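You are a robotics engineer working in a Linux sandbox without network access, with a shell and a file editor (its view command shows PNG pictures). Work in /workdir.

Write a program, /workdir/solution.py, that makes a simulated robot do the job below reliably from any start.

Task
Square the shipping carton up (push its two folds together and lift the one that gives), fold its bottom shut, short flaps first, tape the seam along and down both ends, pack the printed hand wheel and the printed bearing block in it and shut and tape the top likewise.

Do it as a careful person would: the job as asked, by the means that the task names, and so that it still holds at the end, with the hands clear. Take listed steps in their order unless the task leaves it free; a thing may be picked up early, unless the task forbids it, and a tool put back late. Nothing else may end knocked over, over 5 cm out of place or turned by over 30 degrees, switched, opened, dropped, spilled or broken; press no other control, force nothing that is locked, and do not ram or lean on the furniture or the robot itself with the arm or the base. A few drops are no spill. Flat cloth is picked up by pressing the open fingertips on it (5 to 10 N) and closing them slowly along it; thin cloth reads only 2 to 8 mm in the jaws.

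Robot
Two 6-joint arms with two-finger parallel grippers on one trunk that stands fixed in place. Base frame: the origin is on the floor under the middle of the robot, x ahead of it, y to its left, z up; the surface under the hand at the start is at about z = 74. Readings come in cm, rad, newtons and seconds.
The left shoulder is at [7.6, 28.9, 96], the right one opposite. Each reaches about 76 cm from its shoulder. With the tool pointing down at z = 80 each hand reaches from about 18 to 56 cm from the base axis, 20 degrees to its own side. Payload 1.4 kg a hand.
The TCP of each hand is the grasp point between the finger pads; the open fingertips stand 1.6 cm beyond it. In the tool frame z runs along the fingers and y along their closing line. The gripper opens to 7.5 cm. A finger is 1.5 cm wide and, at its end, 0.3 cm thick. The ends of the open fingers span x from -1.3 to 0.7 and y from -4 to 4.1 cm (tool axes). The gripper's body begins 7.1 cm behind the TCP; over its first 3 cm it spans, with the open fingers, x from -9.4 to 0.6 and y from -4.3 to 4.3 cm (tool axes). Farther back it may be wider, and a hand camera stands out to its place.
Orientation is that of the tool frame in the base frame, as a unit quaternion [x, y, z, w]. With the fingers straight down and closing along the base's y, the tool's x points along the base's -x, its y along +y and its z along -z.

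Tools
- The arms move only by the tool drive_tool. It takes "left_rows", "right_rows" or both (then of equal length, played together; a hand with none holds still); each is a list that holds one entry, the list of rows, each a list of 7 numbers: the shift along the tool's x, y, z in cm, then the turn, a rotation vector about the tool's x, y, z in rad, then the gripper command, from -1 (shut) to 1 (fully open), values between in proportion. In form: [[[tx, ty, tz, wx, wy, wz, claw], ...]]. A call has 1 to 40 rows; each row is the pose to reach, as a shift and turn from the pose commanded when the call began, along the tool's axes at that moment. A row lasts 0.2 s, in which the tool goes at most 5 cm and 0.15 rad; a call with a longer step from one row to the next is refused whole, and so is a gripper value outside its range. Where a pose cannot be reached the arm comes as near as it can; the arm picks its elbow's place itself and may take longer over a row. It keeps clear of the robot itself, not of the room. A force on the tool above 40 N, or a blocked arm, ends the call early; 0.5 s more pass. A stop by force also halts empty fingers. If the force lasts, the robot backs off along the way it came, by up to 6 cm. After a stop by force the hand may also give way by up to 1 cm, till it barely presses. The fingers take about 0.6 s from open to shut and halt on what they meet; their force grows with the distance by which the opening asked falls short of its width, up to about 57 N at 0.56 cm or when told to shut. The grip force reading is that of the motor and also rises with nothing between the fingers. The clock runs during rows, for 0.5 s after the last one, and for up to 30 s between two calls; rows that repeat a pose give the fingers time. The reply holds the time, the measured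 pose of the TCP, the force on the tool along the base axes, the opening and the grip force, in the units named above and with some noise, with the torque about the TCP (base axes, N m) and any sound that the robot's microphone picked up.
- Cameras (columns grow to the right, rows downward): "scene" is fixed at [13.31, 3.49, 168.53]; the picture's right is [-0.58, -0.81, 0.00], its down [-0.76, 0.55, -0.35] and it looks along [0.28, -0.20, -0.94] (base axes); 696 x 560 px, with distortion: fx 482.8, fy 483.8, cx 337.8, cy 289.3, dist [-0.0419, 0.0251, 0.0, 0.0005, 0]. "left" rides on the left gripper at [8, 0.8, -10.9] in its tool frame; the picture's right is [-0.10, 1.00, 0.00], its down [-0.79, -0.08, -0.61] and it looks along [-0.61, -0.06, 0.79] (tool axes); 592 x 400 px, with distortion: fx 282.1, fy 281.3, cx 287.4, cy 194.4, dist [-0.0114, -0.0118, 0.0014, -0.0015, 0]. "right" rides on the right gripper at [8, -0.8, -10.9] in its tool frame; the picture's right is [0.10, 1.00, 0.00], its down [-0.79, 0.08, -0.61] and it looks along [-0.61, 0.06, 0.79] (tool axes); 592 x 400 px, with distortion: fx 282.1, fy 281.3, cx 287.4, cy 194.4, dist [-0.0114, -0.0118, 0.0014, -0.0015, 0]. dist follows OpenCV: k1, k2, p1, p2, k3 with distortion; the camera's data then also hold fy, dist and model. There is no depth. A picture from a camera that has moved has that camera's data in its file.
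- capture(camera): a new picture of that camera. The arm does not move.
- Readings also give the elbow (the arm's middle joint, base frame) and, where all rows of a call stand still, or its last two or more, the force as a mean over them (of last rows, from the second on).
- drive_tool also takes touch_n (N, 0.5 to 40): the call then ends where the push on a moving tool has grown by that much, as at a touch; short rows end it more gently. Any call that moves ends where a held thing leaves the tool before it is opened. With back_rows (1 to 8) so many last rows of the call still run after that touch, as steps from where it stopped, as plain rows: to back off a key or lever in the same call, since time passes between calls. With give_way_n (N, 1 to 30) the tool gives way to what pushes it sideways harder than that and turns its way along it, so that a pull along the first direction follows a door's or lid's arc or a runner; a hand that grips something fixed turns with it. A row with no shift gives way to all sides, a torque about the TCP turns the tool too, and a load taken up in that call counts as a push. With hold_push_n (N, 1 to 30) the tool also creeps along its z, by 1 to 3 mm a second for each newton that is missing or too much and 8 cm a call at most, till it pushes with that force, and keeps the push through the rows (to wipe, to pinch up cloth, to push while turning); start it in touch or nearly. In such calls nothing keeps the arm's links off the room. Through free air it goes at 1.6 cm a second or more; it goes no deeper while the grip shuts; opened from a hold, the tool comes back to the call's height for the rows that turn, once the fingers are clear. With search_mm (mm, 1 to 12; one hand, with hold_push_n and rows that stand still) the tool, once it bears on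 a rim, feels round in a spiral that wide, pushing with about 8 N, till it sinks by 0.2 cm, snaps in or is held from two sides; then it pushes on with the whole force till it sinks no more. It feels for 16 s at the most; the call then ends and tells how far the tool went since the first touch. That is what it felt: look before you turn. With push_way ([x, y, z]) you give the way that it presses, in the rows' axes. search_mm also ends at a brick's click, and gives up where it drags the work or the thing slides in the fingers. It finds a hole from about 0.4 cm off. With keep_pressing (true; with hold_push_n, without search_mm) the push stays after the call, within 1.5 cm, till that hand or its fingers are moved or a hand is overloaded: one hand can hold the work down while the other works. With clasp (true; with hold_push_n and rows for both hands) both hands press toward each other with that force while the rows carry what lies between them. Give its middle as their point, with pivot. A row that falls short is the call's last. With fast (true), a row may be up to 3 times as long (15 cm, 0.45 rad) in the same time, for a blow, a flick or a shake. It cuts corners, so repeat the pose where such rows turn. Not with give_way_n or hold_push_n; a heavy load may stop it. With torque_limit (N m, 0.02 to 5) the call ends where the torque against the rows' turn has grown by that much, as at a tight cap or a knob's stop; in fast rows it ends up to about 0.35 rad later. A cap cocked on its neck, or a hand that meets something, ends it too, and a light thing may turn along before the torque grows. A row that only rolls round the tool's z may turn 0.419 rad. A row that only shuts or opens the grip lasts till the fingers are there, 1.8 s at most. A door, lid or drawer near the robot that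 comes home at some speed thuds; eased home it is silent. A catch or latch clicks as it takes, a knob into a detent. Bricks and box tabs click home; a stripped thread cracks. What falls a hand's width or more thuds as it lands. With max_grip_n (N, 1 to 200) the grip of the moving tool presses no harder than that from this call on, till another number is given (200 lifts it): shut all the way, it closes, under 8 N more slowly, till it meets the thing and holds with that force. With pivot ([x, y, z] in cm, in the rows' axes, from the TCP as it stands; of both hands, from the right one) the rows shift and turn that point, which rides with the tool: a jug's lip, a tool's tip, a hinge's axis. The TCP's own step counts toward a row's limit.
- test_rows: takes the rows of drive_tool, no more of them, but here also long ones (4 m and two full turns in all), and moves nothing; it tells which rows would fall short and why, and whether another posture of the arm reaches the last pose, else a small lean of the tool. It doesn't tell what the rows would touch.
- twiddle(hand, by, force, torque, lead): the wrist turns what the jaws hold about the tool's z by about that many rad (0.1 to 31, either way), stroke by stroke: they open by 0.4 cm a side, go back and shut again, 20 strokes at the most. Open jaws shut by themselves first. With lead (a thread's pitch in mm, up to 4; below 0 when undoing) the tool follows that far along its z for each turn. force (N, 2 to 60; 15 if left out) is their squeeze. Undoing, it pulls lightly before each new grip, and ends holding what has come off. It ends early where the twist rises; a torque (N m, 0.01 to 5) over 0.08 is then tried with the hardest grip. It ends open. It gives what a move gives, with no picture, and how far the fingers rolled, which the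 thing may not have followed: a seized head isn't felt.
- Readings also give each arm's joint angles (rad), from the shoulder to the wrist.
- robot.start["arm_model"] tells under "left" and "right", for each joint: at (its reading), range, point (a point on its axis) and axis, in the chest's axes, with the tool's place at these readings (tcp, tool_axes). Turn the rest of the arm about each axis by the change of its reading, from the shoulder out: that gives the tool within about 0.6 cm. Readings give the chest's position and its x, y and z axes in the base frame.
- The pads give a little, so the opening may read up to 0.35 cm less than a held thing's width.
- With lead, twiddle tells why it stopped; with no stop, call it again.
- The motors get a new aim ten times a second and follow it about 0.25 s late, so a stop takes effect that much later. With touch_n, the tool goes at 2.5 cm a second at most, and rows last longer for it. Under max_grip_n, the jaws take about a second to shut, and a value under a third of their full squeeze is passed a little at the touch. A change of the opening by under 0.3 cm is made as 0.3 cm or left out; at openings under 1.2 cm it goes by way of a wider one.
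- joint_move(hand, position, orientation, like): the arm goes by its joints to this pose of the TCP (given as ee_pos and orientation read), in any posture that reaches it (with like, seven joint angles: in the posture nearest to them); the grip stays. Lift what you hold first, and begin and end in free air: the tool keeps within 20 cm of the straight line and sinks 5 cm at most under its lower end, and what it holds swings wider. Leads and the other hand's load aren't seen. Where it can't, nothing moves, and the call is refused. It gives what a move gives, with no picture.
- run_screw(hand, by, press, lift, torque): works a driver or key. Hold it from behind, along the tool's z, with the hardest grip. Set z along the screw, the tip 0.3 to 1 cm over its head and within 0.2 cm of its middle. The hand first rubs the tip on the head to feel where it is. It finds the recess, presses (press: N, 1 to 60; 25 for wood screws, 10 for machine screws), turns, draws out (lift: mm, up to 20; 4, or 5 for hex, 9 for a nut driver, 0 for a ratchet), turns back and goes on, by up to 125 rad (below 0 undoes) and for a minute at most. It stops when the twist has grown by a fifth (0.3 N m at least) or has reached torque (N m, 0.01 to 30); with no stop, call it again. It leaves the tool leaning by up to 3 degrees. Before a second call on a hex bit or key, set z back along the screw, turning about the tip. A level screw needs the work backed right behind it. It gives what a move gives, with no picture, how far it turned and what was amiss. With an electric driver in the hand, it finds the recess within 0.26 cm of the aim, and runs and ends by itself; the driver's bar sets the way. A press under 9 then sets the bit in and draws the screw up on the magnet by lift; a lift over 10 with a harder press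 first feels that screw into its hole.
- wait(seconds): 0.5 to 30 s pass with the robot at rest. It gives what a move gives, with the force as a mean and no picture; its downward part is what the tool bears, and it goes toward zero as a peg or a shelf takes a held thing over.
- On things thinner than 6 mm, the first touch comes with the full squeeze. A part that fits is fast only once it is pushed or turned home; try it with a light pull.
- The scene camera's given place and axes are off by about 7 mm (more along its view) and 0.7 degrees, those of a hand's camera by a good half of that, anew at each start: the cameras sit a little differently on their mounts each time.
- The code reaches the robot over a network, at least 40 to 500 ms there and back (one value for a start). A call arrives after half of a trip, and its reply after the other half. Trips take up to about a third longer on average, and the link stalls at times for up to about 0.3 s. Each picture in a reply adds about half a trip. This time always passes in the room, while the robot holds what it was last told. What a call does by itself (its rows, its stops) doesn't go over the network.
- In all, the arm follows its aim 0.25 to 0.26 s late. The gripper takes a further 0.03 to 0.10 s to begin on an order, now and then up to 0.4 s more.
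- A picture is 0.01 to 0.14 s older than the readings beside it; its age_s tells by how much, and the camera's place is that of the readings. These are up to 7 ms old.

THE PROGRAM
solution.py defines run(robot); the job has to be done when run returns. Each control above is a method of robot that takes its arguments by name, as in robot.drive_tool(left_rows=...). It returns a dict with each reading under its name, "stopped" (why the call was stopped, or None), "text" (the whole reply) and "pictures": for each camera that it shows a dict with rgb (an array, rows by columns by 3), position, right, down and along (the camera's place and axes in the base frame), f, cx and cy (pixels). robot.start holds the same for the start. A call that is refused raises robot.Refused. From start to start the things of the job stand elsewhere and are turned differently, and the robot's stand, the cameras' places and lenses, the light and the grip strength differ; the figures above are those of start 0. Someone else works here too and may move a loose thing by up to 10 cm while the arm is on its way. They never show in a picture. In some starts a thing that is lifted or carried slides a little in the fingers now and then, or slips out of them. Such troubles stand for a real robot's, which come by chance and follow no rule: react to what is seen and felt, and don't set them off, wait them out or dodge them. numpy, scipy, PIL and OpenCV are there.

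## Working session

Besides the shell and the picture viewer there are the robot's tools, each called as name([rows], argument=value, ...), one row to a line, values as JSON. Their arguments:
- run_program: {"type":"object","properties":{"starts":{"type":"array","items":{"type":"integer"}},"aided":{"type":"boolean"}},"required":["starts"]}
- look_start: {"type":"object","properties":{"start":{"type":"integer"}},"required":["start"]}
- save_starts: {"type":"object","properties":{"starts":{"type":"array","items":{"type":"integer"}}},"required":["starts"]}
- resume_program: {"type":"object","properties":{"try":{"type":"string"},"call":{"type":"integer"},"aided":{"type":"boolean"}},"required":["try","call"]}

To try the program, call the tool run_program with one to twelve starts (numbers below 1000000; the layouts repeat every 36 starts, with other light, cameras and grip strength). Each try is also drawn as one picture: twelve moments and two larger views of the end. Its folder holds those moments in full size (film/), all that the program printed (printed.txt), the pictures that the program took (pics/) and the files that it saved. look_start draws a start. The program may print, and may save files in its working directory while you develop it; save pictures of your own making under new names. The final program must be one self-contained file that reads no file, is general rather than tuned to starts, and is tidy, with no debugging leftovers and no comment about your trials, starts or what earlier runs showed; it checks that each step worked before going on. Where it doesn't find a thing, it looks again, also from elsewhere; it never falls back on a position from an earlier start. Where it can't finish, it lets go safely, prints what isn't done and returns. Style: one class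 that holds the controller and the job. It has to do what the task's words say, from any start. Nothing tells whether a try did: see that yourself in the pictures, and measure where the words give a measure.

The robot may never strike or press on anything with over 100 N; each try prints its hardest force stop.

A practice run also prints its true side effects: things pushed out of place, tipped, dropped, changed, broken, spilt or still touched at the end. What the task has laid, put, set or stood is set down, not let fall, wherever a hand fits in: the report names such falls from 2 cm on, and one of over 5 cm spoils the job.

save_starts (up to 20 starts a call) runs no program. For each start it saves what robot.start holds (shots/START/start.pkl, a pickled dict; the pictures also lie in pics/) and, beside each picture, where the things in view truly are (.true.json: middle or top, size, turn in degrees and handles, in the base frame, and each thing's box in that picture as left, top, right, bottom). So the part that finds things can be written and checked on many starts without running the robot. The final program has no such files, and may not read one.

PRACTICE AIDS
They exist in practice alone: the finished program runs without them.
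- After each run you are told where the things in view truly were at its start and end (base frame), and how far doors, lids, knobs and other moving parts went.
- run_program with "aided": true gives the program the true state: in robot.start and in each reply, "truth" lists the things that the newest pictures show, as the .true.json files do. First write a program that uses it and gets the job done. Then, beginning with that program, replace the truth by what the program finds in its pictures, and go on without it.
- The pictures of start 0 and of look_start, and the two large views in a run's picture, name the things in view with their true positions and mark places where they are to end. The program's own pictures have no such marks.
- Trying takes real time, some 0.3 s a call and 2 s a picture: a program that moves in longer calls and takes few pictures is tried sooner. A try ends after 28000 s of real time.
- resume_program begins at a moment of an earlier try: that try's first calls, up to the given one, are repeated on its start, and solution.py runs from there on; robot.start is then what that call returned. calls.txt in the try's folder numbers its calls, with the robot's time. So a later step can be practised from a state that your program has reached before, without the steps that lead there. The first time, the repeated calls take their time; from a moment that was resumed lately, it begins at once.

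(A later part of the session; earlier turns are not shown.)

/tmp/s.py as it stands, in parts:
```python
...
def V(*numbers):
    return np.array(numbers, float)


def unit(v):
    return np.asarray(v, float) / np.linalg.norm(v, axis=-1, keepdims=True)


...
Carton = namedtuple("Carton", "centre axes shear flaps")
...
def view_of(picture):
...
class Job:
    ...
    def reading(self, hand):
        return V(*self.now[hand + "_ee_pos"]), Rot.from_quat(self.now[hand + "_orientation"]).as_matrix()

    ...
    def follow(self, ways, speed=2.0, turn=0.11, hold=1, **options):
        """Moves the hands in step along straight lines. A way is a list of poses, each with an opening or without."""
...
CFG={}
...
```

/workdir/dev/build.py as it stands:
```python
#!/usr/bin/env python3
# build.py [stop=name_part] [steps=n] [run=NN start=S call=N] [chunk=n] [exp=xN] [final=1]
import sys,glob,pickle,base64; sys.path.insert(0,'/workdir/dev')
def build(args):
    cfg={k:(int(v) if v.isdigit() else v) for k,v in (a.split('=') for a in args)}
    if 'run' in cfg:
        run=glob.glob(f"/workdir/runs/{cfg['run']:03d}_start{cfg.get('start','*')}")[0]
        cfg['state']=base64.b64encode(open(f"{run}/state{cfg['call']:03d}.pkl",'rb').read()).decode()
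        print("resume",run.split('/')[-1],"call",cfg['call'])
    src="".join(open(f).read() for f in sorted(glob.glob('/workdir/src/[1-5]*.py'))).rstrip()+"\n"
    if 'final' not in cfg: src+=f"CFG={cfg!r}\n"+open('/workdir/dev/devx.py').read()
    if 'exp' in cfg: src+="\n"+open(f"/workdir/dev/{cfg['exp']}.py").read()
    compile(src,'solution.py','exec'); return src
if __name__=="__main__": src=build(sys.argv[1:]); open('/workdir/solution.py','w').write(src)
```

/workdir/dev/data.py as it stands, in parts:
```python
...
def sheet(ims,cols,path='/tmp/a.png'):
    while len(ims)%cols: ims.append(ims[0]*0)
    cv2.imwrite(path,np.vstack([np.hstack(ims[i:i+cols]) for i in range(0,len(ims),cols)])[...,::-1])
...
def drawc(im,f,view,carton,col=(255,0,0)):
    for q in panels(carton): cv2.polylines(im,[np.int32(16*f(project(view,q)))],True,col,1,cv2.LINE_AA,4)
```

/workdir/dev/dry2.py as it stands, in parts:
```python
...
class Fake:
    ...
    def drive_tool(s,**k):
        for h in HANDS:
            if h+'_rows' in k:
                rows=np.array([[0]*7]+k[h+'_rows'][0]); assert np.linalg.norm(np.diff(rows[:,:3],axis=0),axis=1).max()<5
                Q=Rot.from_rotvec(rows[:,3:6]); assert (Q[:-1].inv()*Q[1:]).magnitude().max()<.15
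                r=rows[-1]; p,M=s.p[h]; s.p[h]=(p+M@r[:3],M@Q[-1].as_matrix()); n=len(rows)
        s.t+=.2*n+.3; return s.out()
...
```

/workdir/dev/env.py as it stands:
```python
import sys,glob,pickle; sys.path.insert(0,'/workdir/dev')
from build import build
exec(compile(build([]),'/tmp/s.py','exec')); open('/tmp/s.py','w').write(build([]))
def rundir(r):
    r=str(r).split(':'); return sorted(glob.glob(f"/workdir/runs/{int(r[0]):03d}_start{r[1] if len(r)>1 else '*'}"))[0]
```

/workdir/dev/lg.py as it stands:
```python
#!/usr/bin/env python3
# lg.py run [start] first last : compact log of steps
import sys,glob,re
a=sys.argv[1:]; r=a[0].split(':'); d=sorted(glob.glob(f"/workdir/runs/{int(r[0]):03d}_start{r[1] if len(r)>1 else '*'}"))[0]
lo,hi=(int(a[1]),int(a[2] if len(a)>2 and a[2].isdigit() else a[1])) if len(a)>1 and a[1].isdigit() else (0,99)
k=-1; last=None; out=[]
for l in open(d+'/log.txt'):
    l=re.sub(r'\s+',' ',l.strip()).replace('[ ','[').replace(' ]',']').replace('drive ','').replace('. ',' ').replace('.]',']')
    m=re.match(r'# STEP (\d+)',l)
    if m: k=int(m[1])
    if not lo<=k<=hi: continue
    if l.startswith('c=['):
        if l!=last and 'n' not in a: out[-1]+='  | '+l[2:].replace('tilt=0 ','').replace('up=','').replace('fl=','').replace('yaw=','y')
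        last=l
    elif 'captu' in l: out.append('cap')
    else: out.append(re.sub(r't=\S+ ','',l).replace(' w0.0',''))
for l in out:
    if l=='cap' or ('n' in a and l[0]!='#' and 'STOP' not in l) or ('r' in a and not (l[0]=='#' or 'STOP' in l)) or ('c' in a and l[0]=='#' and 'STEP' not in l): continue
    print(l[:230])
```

View /tmp/a.png

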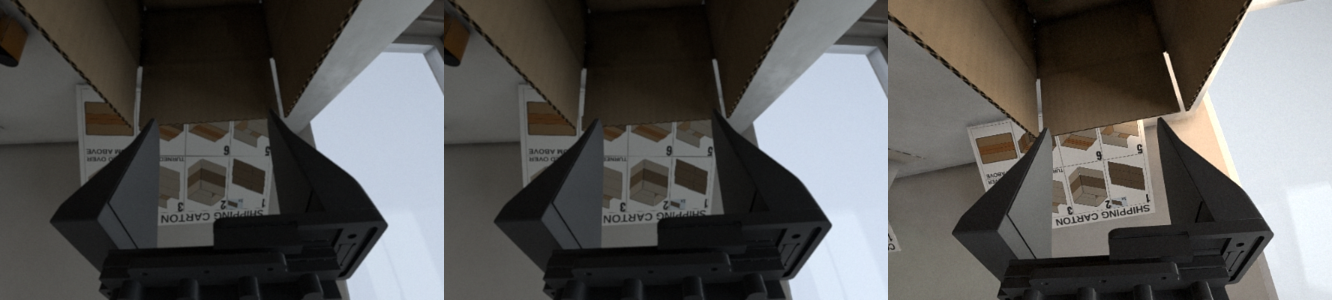

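```bash
cd /workdir; python3 dev/lg.py 90:105 0 99 | cut -c1-160 | tail -22;  python3 dev/lg.py 90:107 0 99 n r | cut -c1-170 | tail -22; python3 dev/lg.py 90:110 20 20 r | cut -c1-190 | tail -14; python3 - <<'E'
exec(open('/workdir/dev/data.py').read())
ims=[]
for f in ['090_start105/cap010_scene','090_start105/cap011_scene']+[sorted(glob.glob('/workdir/runs/090_start110/cap40*scene.pkl'))[0][14:-4],'090_start110/cap138_right']:
    try: c=pickle.load(open(f'/workdir/runs/{f}.pkl','rb'))
    except Exception as e: print(e); continue
    im=c['pic']['rgb'].copy(); v=view_of(c['pic']); v=v._replace(lens=v.lens+c['lens']*('scene' in f))
    if c['carton'] and 'scene' in f: drawc(im,lambda u:u,v,Carton(*c['carton']))
    ims.append(cv2.resize(im,(560,420)))
sheet(ims,2)
E
ls runs/090_start105
```

```text
# STEP 0 find the things call 0
[2] r14 [29.9 -48 97.1] F[1.7 -2 1.2] w7.5  | [36.8 -5.1 74.5] +b y13 sh=2 - - - -|- - - -
[3] l15 [33 10.7 81.5] F[1 -1.5 -0.4]  | [36.8 -5 74.7] +b y13 sh=2 0 0 0 -|0 0 0 -
[4] l5 [33 10.7 81.5] F[0.6 -1.5 -0.8]
[6] l3 [32.8 10.4 81.5] F[1.3 -2.4 0]
[7] l5 [32.8 10.4 81.5] F[-0.5 -0.4 0.6]
[9] l11 [36.9 21.7 97.8] F[-2.3 1.1 -0.1]
# T0 find the things @11: the carton is not to be seen survey>see_carton
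# LOOSE
[12] wait t=27.6
# STEP 1 find the things call 12
# T1 find the things @13: the carton or the leaflet is not to be seen
# LOOSE
[14] wait t=30.5
# STEP 2 find the things call 14
# T2 find the things @15: the carton or the leaflet is not to be seen
# LOOSE
[16] wait t=33.5
# STEP 3 find the things call 16
# LOOSE
[17] wait t=35.4
# CLOSE block [42.5 2.4 75.7] -94 [-0.3 0.4 0]
# SEEN c=[45.9 -18.1 74.4] up=+b yaw=-2 tilsh=2 fl=0 0 0 0|0 0 0 0 mis0.01 ERR [-0.6 0.3] 1 sh-0
# STEP 2 open the flat carton call 34
# SEEN c=[46.3 -12.4 80.7] up=+b yaw=-2 tilsh=59 fl=0 0 0 0|0 0 0 0 mis0.02 ERR [-0.6 0.2] 1 sh-0
# STEP 3 stand the carton up call 72
# SEEN c=[42 -8.6 86.6] up=-t yaw=89 tilsh=64 fl=2 -0 3 -3|0 0 0 0 mis0.08 ERR [-0.7 0.3] 1 sh-1
# STEP 4 square the carton call 91
# SEEN c=[45.9 -12.1 86.6] up=-t yaw=111 tilsh=87 fl=2 -1 2 2|0 0 0 0 mis0.06 ERR [-0.6 -0.1] 1 sh1
# STEP 5 square the carton call 103
# SEEN c=[45.3 -10.1 86.6] up=-t yaw=105 tilsh=88 fl=1 0 2 1|0 0 0 0 mis0.07 ERR [-0.7 0] 1 sh-1
# STEP 6 square the carton call 115
# SEEN c=[47.2 -12.4 86.6] up=-t yaw=114 tilsh=89 fl=2 4 1 -2|0 0 0 0 mis0.05 ERR [-0.8 0.4] 1 sh-1
# STEP 7 square the carton call 127
# T7 square the carton @127: a pose is out of reach twist
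# LOOSE
# SEEN c=[47.2 -12.4 86.6] up=-t yaw=114 tilsh=89 fl=2 3 1 -2|0 0 0 0 mis0.05 ERR [-0.8 0.4] 1 sh-1
# STEP 8 square the carton call 129
# T8 square the carton @129: a pose is out of reach twist
# LOOSE
# SEEN c=[47.2 -12.5 86.6] up=-t yaw=114 tilsh=90 fl=3 3 2 -1|0 0 0 0 mis0.05 ERR [-0.8 0.3] 1 sh-0
# STEP 9 square the carton call 131
# LOOSE
# ROLL [-6.8 0 1.2] 51 [-0 -0 -7] read [-8.3 -0.2 1.2] true~ [-8 -1.1 0.7] off [-1.2 0 -0.4] RIP
# ROLL [-7.7 0 1.2] 48 [-0 -0 -7] read [-8.7 -0.1 1.1] true~ [-8.5 -0.9 0.7] off [-1.2 0 -0.5]
# ROLL [-7.7 0 1.2] 48 [-0 -0 -2] read [-9.7 0.3 0.6] true~ [-9.5 -0.1 0.6] off [-1.2 0 -0.6]
# ROLL [-7.7 0 1.2] 48 [-0 -0 -6] read [-9.1 0.9 1.1] true~ [-9.1 0 0.7] off [-1.2 0 -1.1]
# ROLL [-8.4 0 1.2] 46 [-0 -0 -6] read [-9.9 0 1] true~ [-9.6 -0.8 0.6] off [-1.2 0 -0.6]
# ROLL [-9.1 0 1.2] 43 [-0 -0 -6] read [-10 -0.2 0.9] true~ [-9.8 -1 0.6] off [-1.2 0 -0.7] RIP
# ROLL [-9.8 0 1.2] 41 [-0 -0 -6] read [-10.7 -0.5 0.8] true~ [-10.4 -1.2 0.6] off [-1.2 0 -0.8]
# ROLL [-10.5 0 1.2] 38 [-0 -0 -6] read [-11.3 -0.6 0.7] true~ [-11 -1.2 0.6] off [-1.2 0 -0.9]
# ROLL [-11.2 0 1.2] 36 [-0 -0 -6] read [-15.4 0 -2.6] true~ [-15 -0.4 -2.5] off [-1.2 0 -1]
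# TEXT right hand out of reach, approached as far as the arm can: row 5 (row 5: the arm would meet the robot's body; short by 0.5 cm and 0.017 rad)
# T20 tape the top @398: a pose was out of reach tape>tape_near_end>roll>roll
# LOOSE
# TEXT left hand out of reach, approached as far as the arm can: row 20 (row 20: joint 4 at its end (1 is at the shoulder); short by 1.1 cm and 0.035 rad)  | [42.4 0.3 79] +t y172 sh=90 90 9
# SEEN c=[42 0 79] up=+t yaw=172 tilsh=91 fl=90 90 90 90|87 94 5 96 mis0.14 ERR [-0.4 -0.3] 0 sh2
calls.txt
cap001_scene.pkl
cap005_scene.pkl
cap008_scene.pkl
cap010_scene.pkl
cap011_scene.pkl
cap013_scene.pkl
cap015_scene.pkl
film
film.png
log.txt
pics
printed.txt
solution.py
state000.pkl
state011.pkl
state012.pkl
state013.pkl
state014.pkl
state015.pkl
state016.pkl
```

View /tmp/a.png

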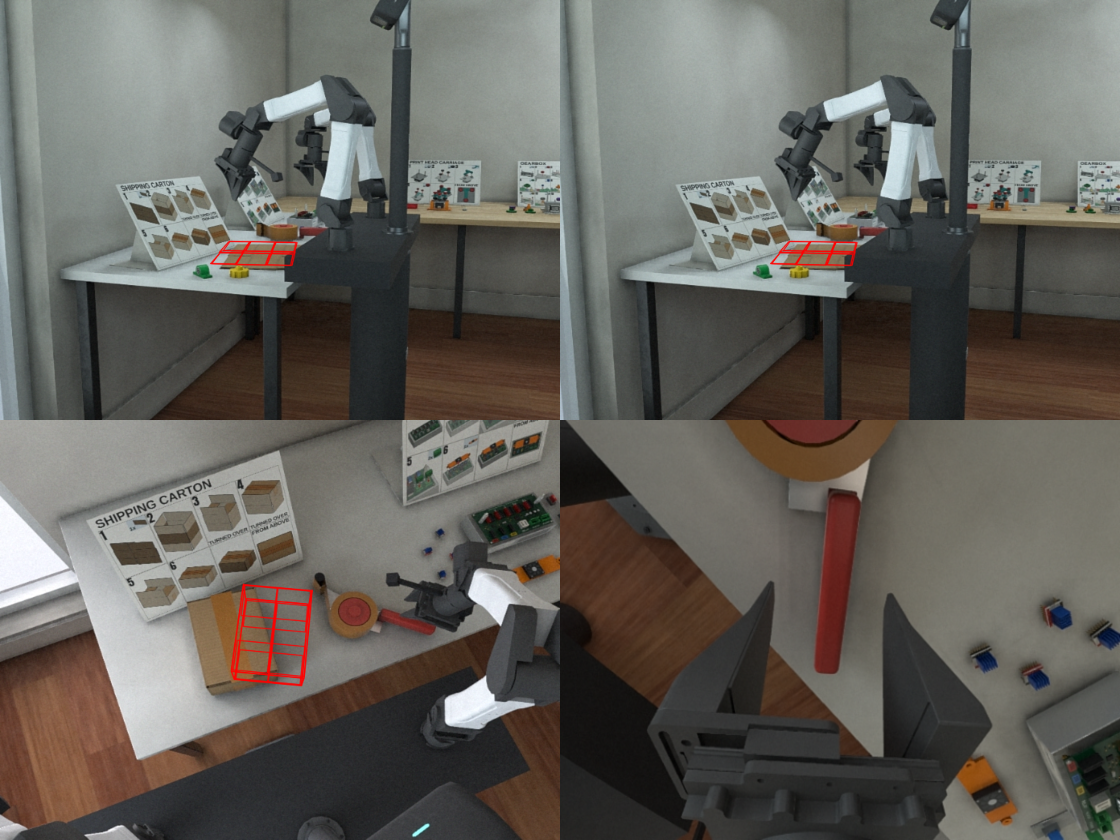

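save_starts(starts=[105,112,113,114,115,116,117,118,119,120,121,122,123,124,125,126,127,128,129,130])

```text
shots/105: start.pkl, pics/000_scene.true.json, pics/000_right.true.json, pics/000_left.true.json
shots/112: start.pkl, pics/000_scene.true.json, pics/000_right.true.json, pics/000_left.true.json
shots/113: start.pkl, pics/000_scene.true.json, pics/000_right.true.json, pics/000_left.true.json
shots/114: start.pkl, pics/000_scene.true.json, pics/000_right.true.json, pics/000_left.true.json
shots/115: start.pkl, pics/000_scene.true.json, pics/000_right.true.json, pics/000_left.true.json
shots/116: start.pkl, pics/000_scene.true.json, pics/000_right.true.json, pics/000_left.true.json
shots/117: start.pkl, pics/000_scene.true.json, pics/000_right.true.json, pics/000_left.true.json
shots/118: start.pkl, pics/000_scene.true.json, pics/000_right.true.json, pics/000_left.true.json
shots/119: start.pkl, pics/000_scene.true.json, pics/000_right.true.json, pics/000_left.true.json
shots/120: start.pkl, pics/000_scene.true.json, pics/000_right.true.json, pics/000_left.true.json
shots/121: start.pkl, pics/000_scene.true.json, pics/000_right.true.json, pics/000_left.true.json
shots/122: start.pkl, pics/000_scene.true.json, pics/000_right.true.json, pics/000_left.true.json
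shots/123: start.pkl, pics/000_scene.true.json, pics/000_right.true.json, pics/000_left.true.json
shots/124: start.pkl, pics/000_scene.true.json, pics/000_right.true.json, pics/000_left.true.json
shots/125: start.pkl, pics/000_scene.true.json, pics/000_right.true.json, pics/000_left.true.json
shots/126: start.pkl, pics/000_scene.true.json, pics/000_right.true.json, pics/000_left.true.json
shots/127: start.pkl, pics/000_scene.true.json, pics/000_right.true.json, pics/000_left.true.json
shots/128: start.pkl, pics/000_scene.true.json, pics/000_right.true.json, pics/000_left.true.json
shots/129: start.pkl, pics/000_scene.true.json, pics/000_right.true.json, pics/000_left.true.json
shots/130: start.pkl, pics/000_scene.true.json, pics/000_right.true.json, pics/000_left.true.json
```

```bash
cd /workdir; python3 - <<'E'
exec(open('/workdir/dev/data.py').read())
import os
for s in sorted(map(int,os.listdir('shots'))):
    S=pickle.load(open(f'/workdir/shots/{s}/start.pkl','rb')); p=S['pictures']['scene']
    print(s,np.round(p['position']).astype(int),np.round(p['along'],1),round(p['f']),end=' | ')
E
```

```text
0 [ 13   3 169] [ 0.3 -0.2 -0.9] 483 | 1 [  5  23 177] [ 0.3 -0.3 -0.9] 732 | 2 [  9  63 162] [ 0.3 -0.5 -0.8] 553 | 3 [ 13   9 181] [ 0.3 -0.1 -1. ] 575 | 4 [  8  60 130] [ 0.4 -0.7 -0.5] 732 | 5 [ 14  10 187] [ 0.3 -0.1 -1. ] 588 | 6 [ 24  17 178] [ 0.2 -0.2 -1. ] 416 | 7 [ 10  30 180] [ 0.2 -0.4 -0.9] 634 | 8 [ 20   9 179] [ 0.3 -0.  -0.9] 572 | 9 [ 26  33 174] [ 0.2 -0.4 -0.9] 732 | 10 [ 28   0 184] [ 0.3 -0.2 -0.9] 691 | 11 [ 30  26 178] [ 0.2 -0.4 -0.9] 732 | 12 [ 18  17 167] [ 0.3 -0.2 -0.9] 536 | 13 [ 10  -7 185] [ 0.2  0.  -1. ] 525 | 14 [  7  11 184] [ 0.3 -0.1 -1. ] 568 | 15 [ 12  33 175] [ 0.3 -0.4 -0.9] 732 | 16 [  3  -6 185] [ 0.3  0.  -0.9] 563 | 17 [-25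  47 187] [ 0.5 -0.5 -0.7] 732 | 18 [ 32  12 180] [ 0.1 -0.2 -1. ] 539 | 19 [ 11  18 174] [ 0.4 -0.2 -0.9] 630 | 20 [ 18  18 178] [ 0.2 -0.3 -0.9] 460 | 21 [ 31   1 173] [ 0.1 -0.  -1. ] 474 | 22 [ 30 -37 172] [ 0.2  0.3 -0.9] 539 | 23 [ 10   5 169] [ 0.3 -0.1 -0.9] 611 | 24 [ 15  25 216] [ 0.3 -0.3 -0.9] 732 | 25 [ 24  11 180] [ 0.2 -0.2 -0.9] 578 | 26 [ 19  10 181] [ 0.1 -0.2 -1. ] 439 | 27 [ -3  19 216] [ 0.3 -0.2 -0.9] 732 | 28 [ 31  13 168] [ 0.2 -0.3 -0.9] 664 | 29 [ 24   3 183] [ 0.1 -0.  -1. ] 501 | 30 [ 30   6 182] [ 0.2 -0.1 -1. ] 504 | 31 [ 14   9 170] [ 0.2 -0.2 -1. ] 475 | 32 [ 15  20 180] [ 0.3 -0.3 -0.9] 668 | 33 [ 16  25 165] [ 0.3 -0.3 -0.9] 732 | 34 [ 15  26 181] [ 0.3 -0.4 -0.9] 707 | 35 [ 23  18 178] [ 0.2 -0.4 -0.9] 732 | 105 [-23 170 115] [ 0.3 -0.9 -0.1] 732 | 112 [ 19  33 177] [ 0.2 -0.4 -0.9] 658 | 113 [ 14  23 183] [ 0.2 -0.4 -0.9] 681 | 114 [ 16   8 178] [ 0.4 -0.  -0.9] 640 | 115 [  0 -14 179] [ 0.4  0.2 -0.9] 570 | 116 [ 28  15 180] [ 0.1 -0.2 -1. ] 417 | 117 [ 21   2 181] [ 0.2  0.1 -1. ] 574 | 118 [ 38 -61 159] [ 0.2  0.5 -0.8] 632 | 119 [ 25  11 180] [ 0.2 -0.2 -0.9] 612 | 120 [ 29 -14 171] [ 0.2  0.1 -1. ] 603 | 121 [  9  15 185] [ 0.3 -0.1 -1. ] 553 | 122 [ -9  20 215] [ 0.3 -0.2 -0.9] 732 | 123 [ 14  26 177] [ 0.3 -0.3 -0.9] 686 | 124 [  1   3 183] [ 0.4 -0.1 -0.9] 611 | 125 [-19  36 148] [ 0.6 -0.4 -0.6] 585 | 126 [ 28  29 176] [ 0.1 -0.4 -0.9] 643 | 127 [  9  14 177] [ 0.4 -0.3 -0.9] 732 | 128 [ 26  16 181] [ 0.1 -0.2 -1. ] 433 | 129 [ 15   1 170] [ 0.3 -0.1 -1. ] 519 | 130 [ 17  30 180] [ 0.3 -0.4 -0.9] 607 | 
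```

save_starts(starts=[131,132,133,134,135,136,137,138,139,140,141,142,143,144,145,146,147,148,149,150])

```text
shots/131: start.pkl, pics/000_scene.true.json, pics/000_right.true.json, pics/000_left.true.json
shots/132: start.pkl, pics/000_scene.true.json, pics/000_right.true.json, pics/000_left.true.json
shots/133: start.pkl, pics/000_scene.true.json, pics/000_right.true.json, pics/000_left.true.json
shots/134: start.pkl, pics/000_scene.true.json, pics/000_right.true.json, pics/000_left.true.json
shots/135: start.pkl, pics/000_scene.true.json, pics/000_right.true.json, pics/000_left.true.json
shots/136: start.pkl, pics/000_scene.true.json, pics/000_right.true.json, pics/000_left.true.json
shots/137: start.pkl, pics/000_scene.true.json, pics/000_right.true.json, pics/000_left.true.json
shots/138: start.pkl, pics/000_scene.true.json, pics/000_right.true.json, pics/000_left.true.json
shots/139: start.pkl, pics/000_scene.true.json, pics/000_right.true.json, pics/000_left.true.json
shots/140: start.pkl, pics/000_scene.true.json, pics/000_right.true.json, pics/000_left.true.json
shots/141: start.pkl, pics/000_scene.true.json, pics/000_right.true.json, pics/000_left.true.json
shots/142: start.pkl, pics/000_scene.true.json, pics/000_right.true.json, pics/000_left.true.json
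shots/143: start.pkl, pics/000_scene.true.json, pics/000_right.true.json, pics/000_left.true.json
shots/144: start.pkl, pics/000_scene.true.json, pics/000_right.true.json, pics/000_left.true.json
shots/145: start.pkl, pics/000_scene.true.json, pics/000_right.true.json, pics/000_left.true.json
shots/146: start.pkl, pics/000_scene.true.json, pics/000_right.true.json, pics/000_left.true.json
shots/147: start.pkl, pics/000_scene.true.json, pics/000_right.true.json, pics/000_left.true.json
shots/148: start.pkl, pics/000_scene.true.json, pics/000_right.true.json, pics/000_left.true.json
shots/149: start.pkl, pics/000_scene.true.json, pics/000_right.true.json, pics/000_left.true.json
shots/150: start.pkl, pics/000_scene.true.json, pics/000_right.true.json, pics/000_left.true.json
```

save_starts(starts=[151,152,153,154,155,156,157,158,159,160,161,162,163,164,165,166,167,168,169,170])

```text
shots/151: start.pkl, pics/000_scene.true.json, pics/000_right.true.json, pics/000_left.true.json
shots/152: start.pkl, pics/000_scene.true.json, pics/000_right.true.json, pics/000_left.true.json
shots/153: start.pkl, pics/000_scene.true.json, pics/000_right.true.json, pics/000_left.true.json
shots/154: start.pkl, pics/000_scene.true.json, pics/000_right.true.json, pics/000_left.true.json
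shots/155: start.pkl, pics/000_scene.true.json, pics/000_right.true.json, pics/000_left.true.json
shots/156: start.pkl, pics/000_scene.true.json, pics/000_right.true.json, pics/000_left.true.json
shots/157: start.pkl, pics/000_scene.true.json, pics/000_right.true.json, pics/000_left.true.json
shots/158: start.pkl, pics/000_scene.true.json, pics/000_right.true.json, pics/000_left.true.json
shots/159: start.pkl, pics/000_scene.true.json, pics/000_right.true.json, pics/000_left.true.json
shots/160: start.pkl, pics/000_scene.true.json, pics/000_right.true.json, pics/000_left.true.json
shots/161: start.pkl, pics/000_scene.true.json, pics/000_right.true.json, pics/000_left.true.json
shots/162: start.pkl, pics/000_scene.true.json, pics/000_right.true.json, pics/000_left.true.json
shots/163: start.pkl, pics/000_scene.true.json, pics/000_right.true.json, pics/000_left.true.json
shots/164: start.pkl, pics/000_scene.true.json, pics/000_right.true.json, pics/000_left.true.json
shots/165: start.pkl, pics/000_scene.true.json, pics/000_right.true.json, pics/000_left.true.json
shots/166: start.pkl, pics/000_scene.true.json, pics/000_right.true.json, pics/000_left.true.json
shots/167: start.pkl, pics/000_scene.true.json, pics/000_right.true.json, pics/000_left.true.json
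shots/168: start.pkl, pics/000_scene.true.json, pics/000_right.true.json, pics/000_left.true.json
shots/169: start.pkl, pics/000_scene.true.json, pics/000_right.true.json, pics/000_left.true.json
shots/170: start.pkl, pics/000_scene.true.json, pics/000_right.true.json, pics/000_left.true.json
```

save_starts(starts=[171,172,173,174,175,176,177,178,179,180,181,182,183,184,185,186,187,188,189,190])

```text
shots/171: start.pkl, pics/000_scene.true.json, pics/000_right.true.json, pics/000_left.true.json
shots/172: start.pkl, pics/000_scene.true.json, pics/000_right.true.json, pics/000_left.true.json
shots/173: start.pkl, pics/000_scene.true.json, pics/000_right.true.json, pics/000_left.true.json
shots/174: start.pkl, pics/000_scene.true.json, pics/000_right.true.json, pics/000_left.true.json
shots/175: start.pkl, pics/000_scene.true.json, pics/000_right.true.json, pics/000_left.true.json
shots/176: start.pkl, pics/000_scene.true.json, pics/000_right.true.json, pics/000_left.true.json
shots/177: start.pkl, pics/000_scene.true.json, pics/000_right.true.json, pics/000_left.true.json
shots/178: start.pkl, pics/000_scene.true.json, pics/000_right.true.json, pics/000_left.true.json
shots/179: start.pkl, pics/000_scene.true.json, pics/000_right.true.json, pics/000_left.true.json
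shots/180: start.pkl, pics/000_scene.true.json, pics/000_right.true.json, pics/000_left.true.json
shots/181: start.pkl, pics/000_scene.true.json, pics/000_right.true.json, pics/000_left.true.json
shots/182: start.pkl, pics/000_scene.true.json, pics/000_right.true.json, pics/000_left.true.json
shots/183: start.pkl, pics/000_scene.true.json, pics/000_right.true.json, pics/000_left.true.json
shots/184: start.pkl, pics/000_scene.true.json, pics/000_right.true.json, pics/000_left.true.json
shots/185: start.pkl, pics/000_scene.true.json, pics/000_right.true.json, pics/000_left.true.json
shots/186: start.pkl, pics/000_scene.true.json, pics/000_right.true.json, pics/000_left.true.json
shots/187: start.pkl, pics/000_scene.true.json, pics/000_right.true.json, pics/000_left.true.json
shots/188: start.pkl, pics/000_scene.true.json, pics/000_right.true.json, pics/000_left.true.json
shots/189: start.pkl, pics/000_scene.true.json, pics/000_right.true.json, pics/000_left.true.json
shots/190: start.pkl, pics/000_scene.true.json, pics/000_right.true.json, pics/000_left.true.json
```

save_starts(starts=[191,192,193,194,195,196,197,198,199,200,201,202,203,204,205,206,207,208,209,213])

```text
shots/191: start.pkl, pics/000_scene.true.json, pics/000_right.true.json, pics/000_left.true.json
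shots/192: start.pkl, pics/000_scene.true.json, pics/000_right.true.json, pics/000_left.true.json
shots/193: start.pkl, pics/000_scene.true.json, pics/000_right.true.json, pics/000_left.true.json
shots/194: start.pkl, pics/000_scene.true.json, pics/000_right.true.json, pics/000_left.true.json
shots/195: start.pkl, pics/000_scene.true.json, pics/000_right.true.json, pics/000_left.true.json
shots/196: start.pkl, pics/000_scene.true.json, pics/000_right.true.json, pics/000_left.true.json
shots/197: start.pkl, pics/000_scene.true.json, pics/000_right.true.json, pics/000_left.true.json
shots/198: start.pkl, pics/000_scene.true.json, pics/000_right.true.json, pics/000_left.true.json
shots/199: start.pkl, pics/000_scene.true.json, pics/000_right.true.json, pics/000_left.true.json
shots/200: start.pkl, pics/000_scene.true.json, pics/000_right.true.json, pics/000_left.true.json
shots/201: start.pkl, pics/000_scene.true.json, pics/000_right.true.json, pics/000_left.true.json
shots/202: start.pkl, pics/000_scene.true.json, pics/000_right.true.json, pics/000_left.true.json
shots/203: start.pkl, pics/000_scene.true.json, pics/000_right.true.json, pics/000_left.true.json
shots/204: start.pkl, pics/000_scene.true.json, pics/000_right.true.json, pics/000_left.true.json
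shots/205: start.pkl, pics/000_scene.true.json, pics/000_right.true.json, pics/000_left.true.json
shots/206: start.pkl, pics/000_scene.true.json, pics/000_right.true.json, pics/000_left.true.json
shots/207: start.pkl, pics/000_scene.true.json, pics/000_right.true.json, pics/000_left.true.json
shots/208: start.pkl, pics/000_scene.true.json, pics/000_right.true.json, pics/000_left.true.json
shots/209: start.pkl, pics/000_scene.true.json, pics/000_right.true.json, pics/000_left.true.json
shots/213: start.pkl, pics/000_scene.true.json, pics/000_right.true.json, pics/000_left.true.json
```

```bash
cd /workdir; python3 - <<'E'
exec(open('/workdir/dev/data.py').read())
import os
ims=[];n=0
for s in sorted(map(int,os.listdir('shots'))):
    S=pickle.load(open(f'/workdir/shots/{s}/start.pkl','rb')); p=S['pictures']['scene']; n+=1
    d=unit(V(43,-8,78)-p['position']); el=np.degrees(np.arcsin(-d[2]))
    if el<55:
        print(s,s%36,np.round(p['position']).astype(int),round(el),round(p['f']))
        ims.append((el,cv2.putText(cv2.resize(p['rgb'],(348,280),interpolation=cv2.INTER_AREA),str(s),(5,20),0,0.7,(255,0,0),2)))
print(n)
sheet([i for _,i in sorted(ims,key=lambda a:a[0])][:12],4)
E
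```

```text
2 2 [  9  63 162] 47 553
4 4 [  8  60 130] 34 732
17 17 [-25  47 187] 52 732
105 33 [-23 170 115] 11 732
125 17 [-19  36 148] 43 585
138 30 [ 31  56 163] 52 732
146 2 [ 15 -68 137] 41 611
176 32 [  5  43 165] 54 732
179 35 [   5 -104  158] 38 732
195 15 [ 30 -69 145] 47 732
197 17 [ 14 -82 139] 38 586
136
```

View /tmp/a.png

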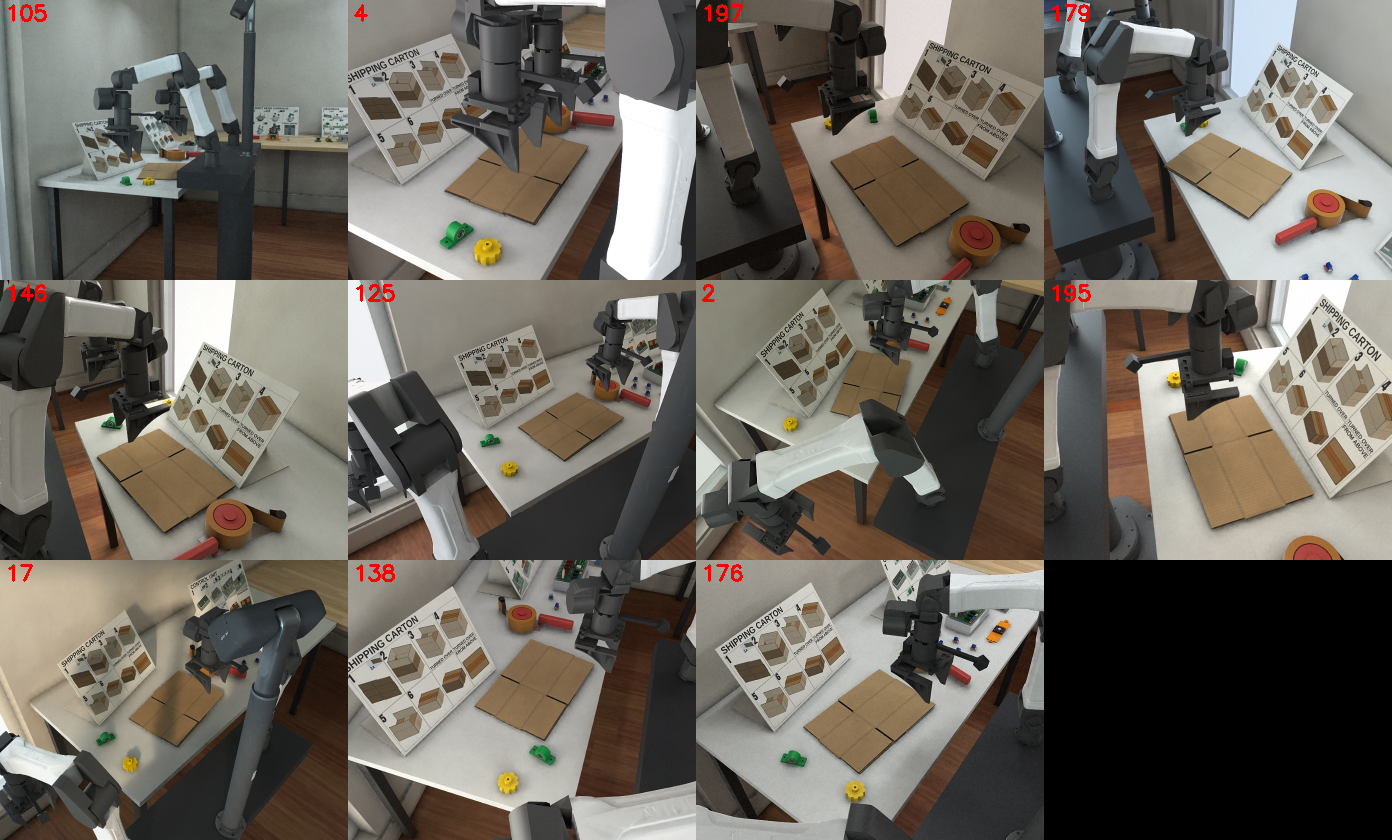

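```bash
cd /workdir; python3 dev/lg.py 90:107 4 5 | cut -c1-200; python3 dev/lg.py 90:103 9 9 | cut -c1-250 | head -12;  python3 dev/lg.py 90:107 0 0 n r | cut -c1-200;python3 dev/lg.py 90:110 0 0 n r | cut -c1-200; python3 dev/lg.py 90:110 20 20 | cut -c1-220 | tail -12
```

```text
# STEP 4 square the carton call 91
[92] l14 [39.6 3.4 101.7] F[0.8 0 -0.3] w6.0 r14 [39.2 -18 101.7] F[-1.1 -0.5 -0.7] w6.02  | [42.8 -8.9 86.4] -t y88 sh=64 0 0 5 -1|2 -1 -0 0
[94] l5 [41.3 2.6 97.2] F[0.1 -0.2 1.4] w6.0 r5 [41 -18.9 97.1] F[-0.6 0.6 0.2] w6.02
[95] l5 [41.4 2.7 97.1] F[0.6 -1.3 0] w0.27 r5 [41 -18.9 97.1] F[0.3 0.1 -0.5] w0.29  | [42.8 -9.2 86.4] -t y89 sh=64 0 -0 5 0|2 -1 -0 0
[96] l14 [46.7 0.5 97.6] F[-6.1 2.2 -0.9] w0.29 r14 [37.4 -18.5 97.6] F[5.2 1 -0.8] w0.29  | [43.5 -8.9 86.8] -t y63 tilt=2 sh=135 0 -1 4 2|2 -1 -0 0
[97] wait t=260.0  | [43.5 -8.8 86.8] -t y64 tilt=2 sh=135 0 -1 3 1|2 -1 -0 0
[98] wait t=289.8  | [43.5 -8.8 86.8] -t y64 tilt=2 sh=135 0 -0 3 1|2 -1 -0 0
[99] l8 [42.3 2.3 97.2] F[-0.3 1.1 0.8] w0.27 r8 [42.9 -19.2 97.3] F[0 -0.2 0.2] w0.29  | [44.5 -8.7 86.5] -t y91 tilt=1 sh=91 0 -0 3 -0|2 -1 -0 0
[100] l5 [42.3 2.2 97.2] F[0.1 0.9 -0.4] w3.76 r5 [42.5 -19.3 97.2] F[2.3 0.3 -0.1] w3.78  | [44.5 -8.8 86.4] -t y91 sh=91 0 -0 3 -0|2 -1 -0 0
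[101] l32 [41.4 0.6 100.9] F[-1 4.3 -1.3] w3.82 r32 [42.8 -16.9 101.7] F[2.4 -3.7 -0.3] w3.82  | [45 -8.6 95.6] -t y96 tilt=13 sh=82 0 3 3 2|1 -1 0 0
[102] l10 [36.9 21.8 86.1] F[0.8 -0.1 0.8] w3.76 r10 [38 -29.9 98] F[-0.1 -0.5 0.9] w3.78  | [46.5 -12 86.4] -t y111 sh=85 -0 1 4 1|1 -1 1 0
# SEEN c=[45.9 -12.1 86.6] up=-t yaw=111 tilsh=87 fl=2 -1 2 2|0 0 0 0 mis0.06 ERR [-0.6 -0.1] 1 sh1
# STEP 5 square the carton call 103
[104] l12 [39.6 -2.8 101.8] F[-1.5 1.7 -0.7] w5.97 r12 [47.1 -22.8 101.9] F[-4 -0.8 -2.3] w5.99
[106] l5 [41.1 -2.4 97.1] F[2.3 -2.3 1.1] w5.97 r5 [48.9 -22.3 97.4] F[0.6 -0.9 0.3] w5.99
[107] l5 [41.1 -2.3 97.2] F[-1 2.6 -0.3] w0.29 r5 [48.9 -22.4 97.2] F[0.9 -1.2 -0.7] w0.29  | [46.6 -12.1 86.4] -t y111 sh=87 -0 -1 4 0|1 -1 1 0
[108] l16 [46.6 0.6 97.5] F[-3.8 1.3 -0.6] w0.29 r16 [37.5 -18.4 97.6] F[5.1 0.8 0.6] w0.29  | [43.7 -8.6 86.8] -t y64 tilt=1 sh=135 -0 -1 4 2|1 -1 1 0
[109] wait t=330.0
[110] wait t=338.7  | [43.6 -8.7 86.8] -t y64 sh=135 -0 -1 4 2|1 -1 1 0
[111] l8 [42 2.2 97] F[2.9 -2.5 1.4] w0.29 r8 [42.8 -19.3 97.3] F[0.2 -1.3 0.2] w0.29  | [44.3 -8.8 86.5] -t y91 sh=91 -0 -1 4 0|1 -1 1 0
[112] l5 [42.1 2.1 97] F[1.7 -1.2 0.3] w3.78 r5 [42.5 -19.3 97.2] F[0.3 0.1 0.9] w3.78  | [44.3 -8.8 86.4] -t y91 sh=91 -0 -1 4 0|1 -1 1 0
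[113] l32 [41.5 0.5 100.9] F[0.2 3.5 -1.1] w3.82 r32 [42.7 -16.9 101.8] F[-0.3 -5.2 -3.3] w3.82  | [44.8 -8.7 95.6] -t y94 tilt=12 sh=84 -0 3 3 2|1 -1 1 0
[114] l10 [36.8 21.8 85.9] F[1.1 -0.6 -0.3] w3.78 r10 [48.1 -29.9 98.2] F[-0.7 0.4 1.5] w3.78  | [46 -10.1 86.4] -t y103 sh=88 -0 1 4 1|1 -1 1 0
# SEEN c=[45.3 -10.1 86.6] up=-t yaw=105 tilsh=88 fl=1 0 2 1|0 0 0 0 mis0.07 ERR [-0.7 0] 1 sh-1
# STEP 9 tape the bottom call 138
[139] l11 [30 47.9 97] F[1.9 1.5 0.3] w1.46  | [42.7 -7.4 86.4] -t y153 sh=88 53 - - -|1 - - 0
[140] r27 [33.8 -45.6 82.6] F[0.6 -0.8 -0.4] w6.48
cap  | [42.8 -7.4 86.4] -t y153 sh=88 53 95 - 94|1 - - -
# CLOSE gun [38.8 -41.2 76.9] 29 [-0.3 0 0]
[142] r7 [34.9 -45.5 76.1] F[-1 -1.2 3.1] w6.48 STOP stopped in row 7 (right hand): the force on the tool passed its limit at 40 N (the readings are from after the stop); th  | [42.8 -7.4 86.4] -t y153 sh=88 53 - - 94|1 -1 - -
# T9 tape the bottom @142: stopped in row 7 (right hand): the force on the tool passed its limit at 40 tape>take_gun
# LOOSE
[143] wait t=477.3
[144] r12 [31.9 -46.6 87.7] F[0.5 0.9 -2.1] w6.48  | [42.8 -7.4 86.4] -t y153 sh=88 53 95 - 94|1 - - -
# SEEN c=[42.8 -7.2 86.6] up=-t yaw=153 tilsh=88 fl=53 91 53 89|0 0 0 0 mis0.04 ERR [0.1 0.1] 0 sh-0
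# STEP 0 find the things call 0
# PLAN edge 28.75 side 15.5 leaflet [68.2 -13.9 74] 1 lens [2 -1.4] st 43,-7,-25 46,3,-13
# STEP 0 find the things call 0
# PLAN edge 24.0 side 29.75 leaflet [56.8 -3.8 74] 3 lens [-1.7 3.7] st 42,-8,-25 39,-8,-25
# LOOSE
[399] wait t=1082.4
[400] r8 [18.2 6.7 102.2] F[-0.6 0.1 -4.4] w2.17
[401] l5 [44.1 -7.3 85.7] F[0.1 -3.4 5.1] w1.56  | [40.3 -6.1 79] +t y155 sh=90 90 90 90 -|91 101 91 102
[402] l21 [27.1 45.9 105.7] F[3 1.7 2.2] w1.56
# TEXT left hand out of reach, approached as far as the arm can: row 20 (row 20: joint 4 at its end (1 is at the shoulder); short by 1.1 cm and 0.035 rad)  | [42.4 0.3 79] +t y172 sh=90 90 90 90 -|91 101 91 102
[403] r40 [34.9 -19.4 100.7] F[-3.3 2.5 -6.1] w2.17 heard: snap
[404] r20 [34.9 -37 85.1] F[-0.9 -0.3 -2.8] w2.17  | [42.4 0.3 79] +t y172 sh=90 - 90 90 -|- 101 91 102
[405] r10 [34.5 -37.9 77.5] F[0.7 -1.4 -2.2] w2.17
[406] r5 [34.9 -37.5 77.9] F[-0.3 -0.2 -0.4] w3.76
[407] r4 [34.2 -37.8 85.9] F[1.1 -0.5 -2.7] w3.76
# SEEN c=[42 0 79] up=+t yaw=172 tilsh=91 fl=90 90 90 90|87 94 5 96 mis0.14 ERR [-0.4 -0.3] 0 sh2
```

```bash
cd /workdir; grep -h TEXT runs/090_start*/log.txt runs/089_start*/log.txt | sed 's/.*as the arm can//' | cut -c1-150 | head -20; cat > dev/x3.py <<'E'
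class Exp(Dev):
    def run(s):
        s.follow({"right":[s.aim["right"]]},hold=3); a=s.aim["right"]; print(a[0],s.reading("right")[0])
        for d in (V(0,0,12),V(-16,14,-14)):
            p0,R0=a
            rows=[[*map(float,R0.T@d*f),0,0,0,1] for f in np.linspace(0.1,1,10)]
            s.now=s.robot.drive_tool(right_rows=[rows]); print(d,s.reading("right")[0],[l[:200] for l in s.now["text"].split("\n") if "reach" in l])
            rows=[[*map(float,-R0.T@d*f),0,0,0,1] for f in np.linspace(0.1,1,10)]
            s.now=s.robot.drive_tool(right_rows=[rows]); print("back",s.reading("right")[0])
CFG["cls"]="Exp"
E
python3 dev/build.py exp=x3
```

```text
: row 1 (row 1: the arm can't take that pose from this posture; short by 0.0 cm and 0.087 rad)
: row 5 (row 5: the arm would meet the robot's body; short by 0.5 cm and 0.017 rad)
: row 20 (row 20: joint 4 at its end (1 is at the shoulder); short by 1.1 cm and 0.035 rad)
: row 1 (row 1: the arm can't take that pose from this posture; short by 0.0 cm and 0.07 rad)
: row 2 (row 2: joint 4 at its end (1 is at the shoulder); short by 0.5 cm and 0.0 rad)
: row 2 (row 2: joint 4 at its end (1 is at the shoulder); short by 1.0 cm and 0.017 rad)
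```

run_program(starts=[0], aided=true)

```text
start 0: the program ran to its end; ended at 10 s after 5 calls; force stops 0; side effects: none; picture: runs/096_start0/film.png
truly, at the start (base frame, cm): shipping carton middle [37.8, -14.4, 74.2], turned -90.0 degrees; printed hand wheel middle [34.2, 3.4, 75.5], turned -122.0 degrees; shipping carton inside top [33.6, -14.3, 81.8], turned -90.0 degrees; printed bearing block middle [45.7, 2.8, 75.7], turned -108.0 degrees; shipping carton back wall middle [37.7, -29.3, 75.1], turned to 178.0 degrees (shut 90.0, open 0.0); shipping carton back bottom flap middle [29.1, -29.3, 75.1], turned to 0.0 degrees (shut 90.0, open 0.0); shipping carton left wall middle [37.8, -11.3, 74.8], turned to 2.0 degrees (shut 90.0, open 0.0); shipping carton front bottom flap middle [29.2, -14.3, 74.2], turned to 0.0 degrees (shut 90.0, open 0.0); shipping carton back top flap middle [46.4, -29.4, 75.1], turned to 0.0 degrees (shut 90.0, open 0.0); shipping carton left bottom flap middle [29.6, -11.3, 74.8], turned to 0.0 degrees (shut 90.0, open 0.0); shipping carton front top flap middle [46.4, -14.4, 74.2], turned to 0.0 degrees (shut 90.0, open 0.0); shipping carton left top flap middle [46.0, -11.4, 74.8], turned to 0.0 degrees (shut 90.0, open 0.0); red tape gun middle [46.5, -56.8, 76.9], turned 1.0 degrees
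truly, at the end (base frame, cm): shipping carton middle [37.8, -14.4, 74.2], turned -90.0 degrees; printed hand wheel middle [34.2, 3.4, 75.5], turned -122.0 degrees; shipping carton inside top [33.6, -14.3, 81.8], turned -90.0 degrees; printed bearing block middle [45.7, 2.8, 75.7], turned -108.0 degrees; shipping carton back wall middle [37.7, -29.3, 75.1], turned to 178.0 degrees (shut 90.0, open 0.0); shipping carton back bottom flap middle [29.1, -29.3, 75.1], turned to 0.0 degrees (shut 90.0, open 0.0); shipping carton front bottom flap middle [29.2, -14.3, 74.2], turned to 0.0 degrees (shut 90.0, open 0.0); shipping carton left wall middle [37.8, -11.3, 74.8], turned to 2.0 degrees (shut 90.0, open 0.0); shipping carton back top flap middle [46.4, -29.4, 75.1], turned to 0.0 degrees (shut 90.0, open 0.0); shipping carton left bottom flap middle [29.6, -11.3, 74.8], turned to 0.0 degrees (shut 90.0, open 0.0); shipping carton front top flap middle [46.4, -14.4, 74.2], turned to 0.0 degrees (shut 90.0, open 0.0); shipping carton left top flap middle [46.0, -11.4, 74.8], turned to 0.0 degrees (shut 90.0, open 0.0); red tape gun middle [46.5, -56.8, 76.9], turned 1.0 degrees
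truly, parts that move: shipping carton back wall turns from 90 (shut) to 0 (open) degrees: 178 at the start, 178 to 178 on the way, 178 at the end; shipping carton back bottom flap turns from 90 (shut) to 0 (open) degrees: 0 at the start, 0 to 0 on the way, 0 at the end; shipping carton left wall turns from 90 (shut) to 0 (open) degrees: 2 at the start, 2 to 2 on the way, 2 at the end; shipping carton front bottom flap turns from 90 (shut) to 0 (open) degrees: 0 at the start, 0 to 0 on the way, 0 at the end; shipping carton back top flap turns from 90 (shut) to 0 (open) degrees: 0 at the start, 0 to 0 on the way, 0 at the end; shipping carton left bottom flap turns from 90 (shut) to 0 (open) degrees: 0 at the start, 0 to 0 on the way, 0 at the end; shipping carton front top flap turns from 90 (shut) to 0 (open) degrees: 0 at the start, 0 to 0 on the way, 0 at the end; shipping carton left top flap turns from 90 (shut) to 0 (open) degrees: 0 at the start, 0 to 0 on the way, 0 at the end
[ 35.3 -22.8 100. ] [ 35.3 -22.8 100. ]
[ 0.  0. 12.] [ 35.3 -22.8 102.4] ['right hand out of reach, approached as far as the arm can: row 3 (row 3: joint 4 at its end (1 is at the shoulder); short by 1.2 cm and 0.0 rad)']
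back [ 35.2 -22.8  90.5]
[-16.  14. -14.] [19.3 -8.8 76.5] []
back [ 35.3 -22.9  90.4]
```

```bash
cd /workdir; python3 dev/build.py run=90 start=107 call=91 chunk=3 steps=1
```

```text
resume 090_start107 call 91
```

resume_program(try="090_start107", call=91, aided=true)

```text
start 107: the program crashed; ended at 214 s after 0 calls; force stops 0; side effects: none; picture: runs/097_start107/film.png
truly, at the start (base frame, cm): shipping carton middle [43.7, -18.2, 74.2], turned -65.0 degrees; printed hand wheel middle [49.7, 3.3, 75.5], turned 33.0 degrees; shipping carton inside top [39.9, -20.0, 81.8], turned -65.0 degrees; printed bearing block middle [42.8, 2.0, 75.7], turned 86.0 degrees; shipping carton front bottom flap middle [35.9, -21.9, 74.2], turned to 0.0 degrees (shut 90.0, open 0.0); shipping carton back bottom flap middle [42.2, -35.5, 75.1], turned to 0.0 degrees (shut 90.0, open 0.0); shipping carton left bottom flap middle [34.9, -19.0, 74.8], turned to 0.0 degrees (shut 90.0, open 0.0); shipping carton back wall middle [50.0, -31.8, 75.1], turned to 178.0 degrees (shut 90.0, open 0.0); shipping carton left wall middle [42.4, -15.5, 74.8], turned to 2.0 degrees (shut 90.0, open 0.0); shipping carton left top flap middle [49.9, -12.0, 74.8], turned to 0.0 degrees (shut 90.0, open 0.0); shipping carton front top flap middle [51.5, -14.6, 74.2], turned to 0.0 degrees (shut 90.0, open 0.0); shipping carton back top flap middle [57.9, -28.1, 75.1], turned to 0.0 degrees (shut 90.0, open 0.0); red tape gun middle [60.6, -54.8, 76.9], turned 3.0 degrees
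truly, at the end (base frame, cm): shipping carton middle [36.0, -5.4, 86.4], turned -92.0 degrees; printed hand wheel middle [53.7, 8.8, 75.5], turned 9.0 degrees; shipping carton inside top [43.7, -5.6, 90.6], turned -92.0 degrees; printed bearing block middle [42.2, 11.6, 75.7], turned 155.0 degrees; shipping carton right bottom flap middle [42.4, -19.6, 94.6], turned to -1.0 degrees (shut 90.0, open 0.0); shipping carton right wall middle [42.5, -19.5, 86.4], turned to 63.7 degrees (shut 90.0, open 0.0); shipping carton right top flap middle [42.4, -19.5, 78.2], turned to 0.0 degrees (shut 90.0, open 0.0); shipping carton back bottom flap middle [49.3, -12.3, 95.0], turned to 5.2 degrees (shut 90.0, open 0.0); shipping carton back wall middle [49.6, -12.3, 86.4], turned to 116.3 degrees (shut 90.0, open 0.0); shipping carton front bottom flap middle [36.0, -5.4, 95.0], turned to 0.1 degrees (shut 90.0, open 0.0); shipping carton back top flap middle [49.7, -12.3, 77.8], turned to -0.5 degrees (shut 90.0, open 0.0); red tape gun middle [60.6, -54.8, 76.9], turned 3.0 degrees; shipping carton front top flap middle [36.1, -5.4, 77.8], turned to 1.8 degrees (shut 90.0, open 0.0); stepper driver middle [46.5, -69.0, 75.1], turned 82.0 degrees; shipping carton left bottom flap middle [43.2, 1.8, 94.6], turned to 0.0 degrees (shut 90.0, open 0.0); stepper driver middle [53.9, -69.0, 75.1], turned -5.0 degrees
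truly, parts that move: shipping carton front bottom flap turns from 90 (shut) to 0 (open) degrees: 0 at the start, 0 to 0.1 on the way, 0.1 at the end; shipping carton back bottom flap turns from 90 (shut) to 0 (open) degrees: 0 at the start, -6.7 to 18.5 on the way, 5.2 at the end; shipping carton left bottom flap turns from 90 (shut) to 0 (open) degrees: 0 at the start, 0 to 0 on the way, 0 at the end; shipping carton back wall turns from 90 (shut) to 0 (open) degrees: 178 at the start, 70.1 to 178 on the way, 116.3 at the end; shipping carton left wall turns from 90 (shut) to 0 (open) degrees: 2 at the start, 2 to 109.9 on the way, 63.7 at the end; shipping carton left top flap turns from 90 (shut) to 0 (open) degrees: 0 at the start, -2.8 to 0 on the way, -1.2 at the end; shipping carton front top flap turns from 90 (shut) to 0 (open) degrees: 0 at the start, 0 to 12.5 on the way, 1.8 at the end; shipping carton back top flap turns from 90 (shut) to 0 (open) degrees: 0 at the start, -0.5 to 0 on the way, -0.5 at the end
Traceback (most recent call last):
  File "solution.py", line 1915, in run
    job.run()
    ~~~~~~~^^
  File "solution.py", line 1776, in run
    while step := self.next_step():
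                  ~~~~~~~~~~~~~~^^
  File "solution.py", line 1893, in next_step
    s.save(False); step=super().next_step()
                        ~~~~~~~~~~~~~~~~~^^
  File "solution.py", line 1738, in next_step
    flat = 80 + 6 * across + 5 * self.tries[longs] - 3 * max(self.tries[shorts] - 1, 0)  # else the long flaps jam
                                 ~~~~~~~~~~^^^^^^^
KeyError: 'fold the long bottom flaps'
```

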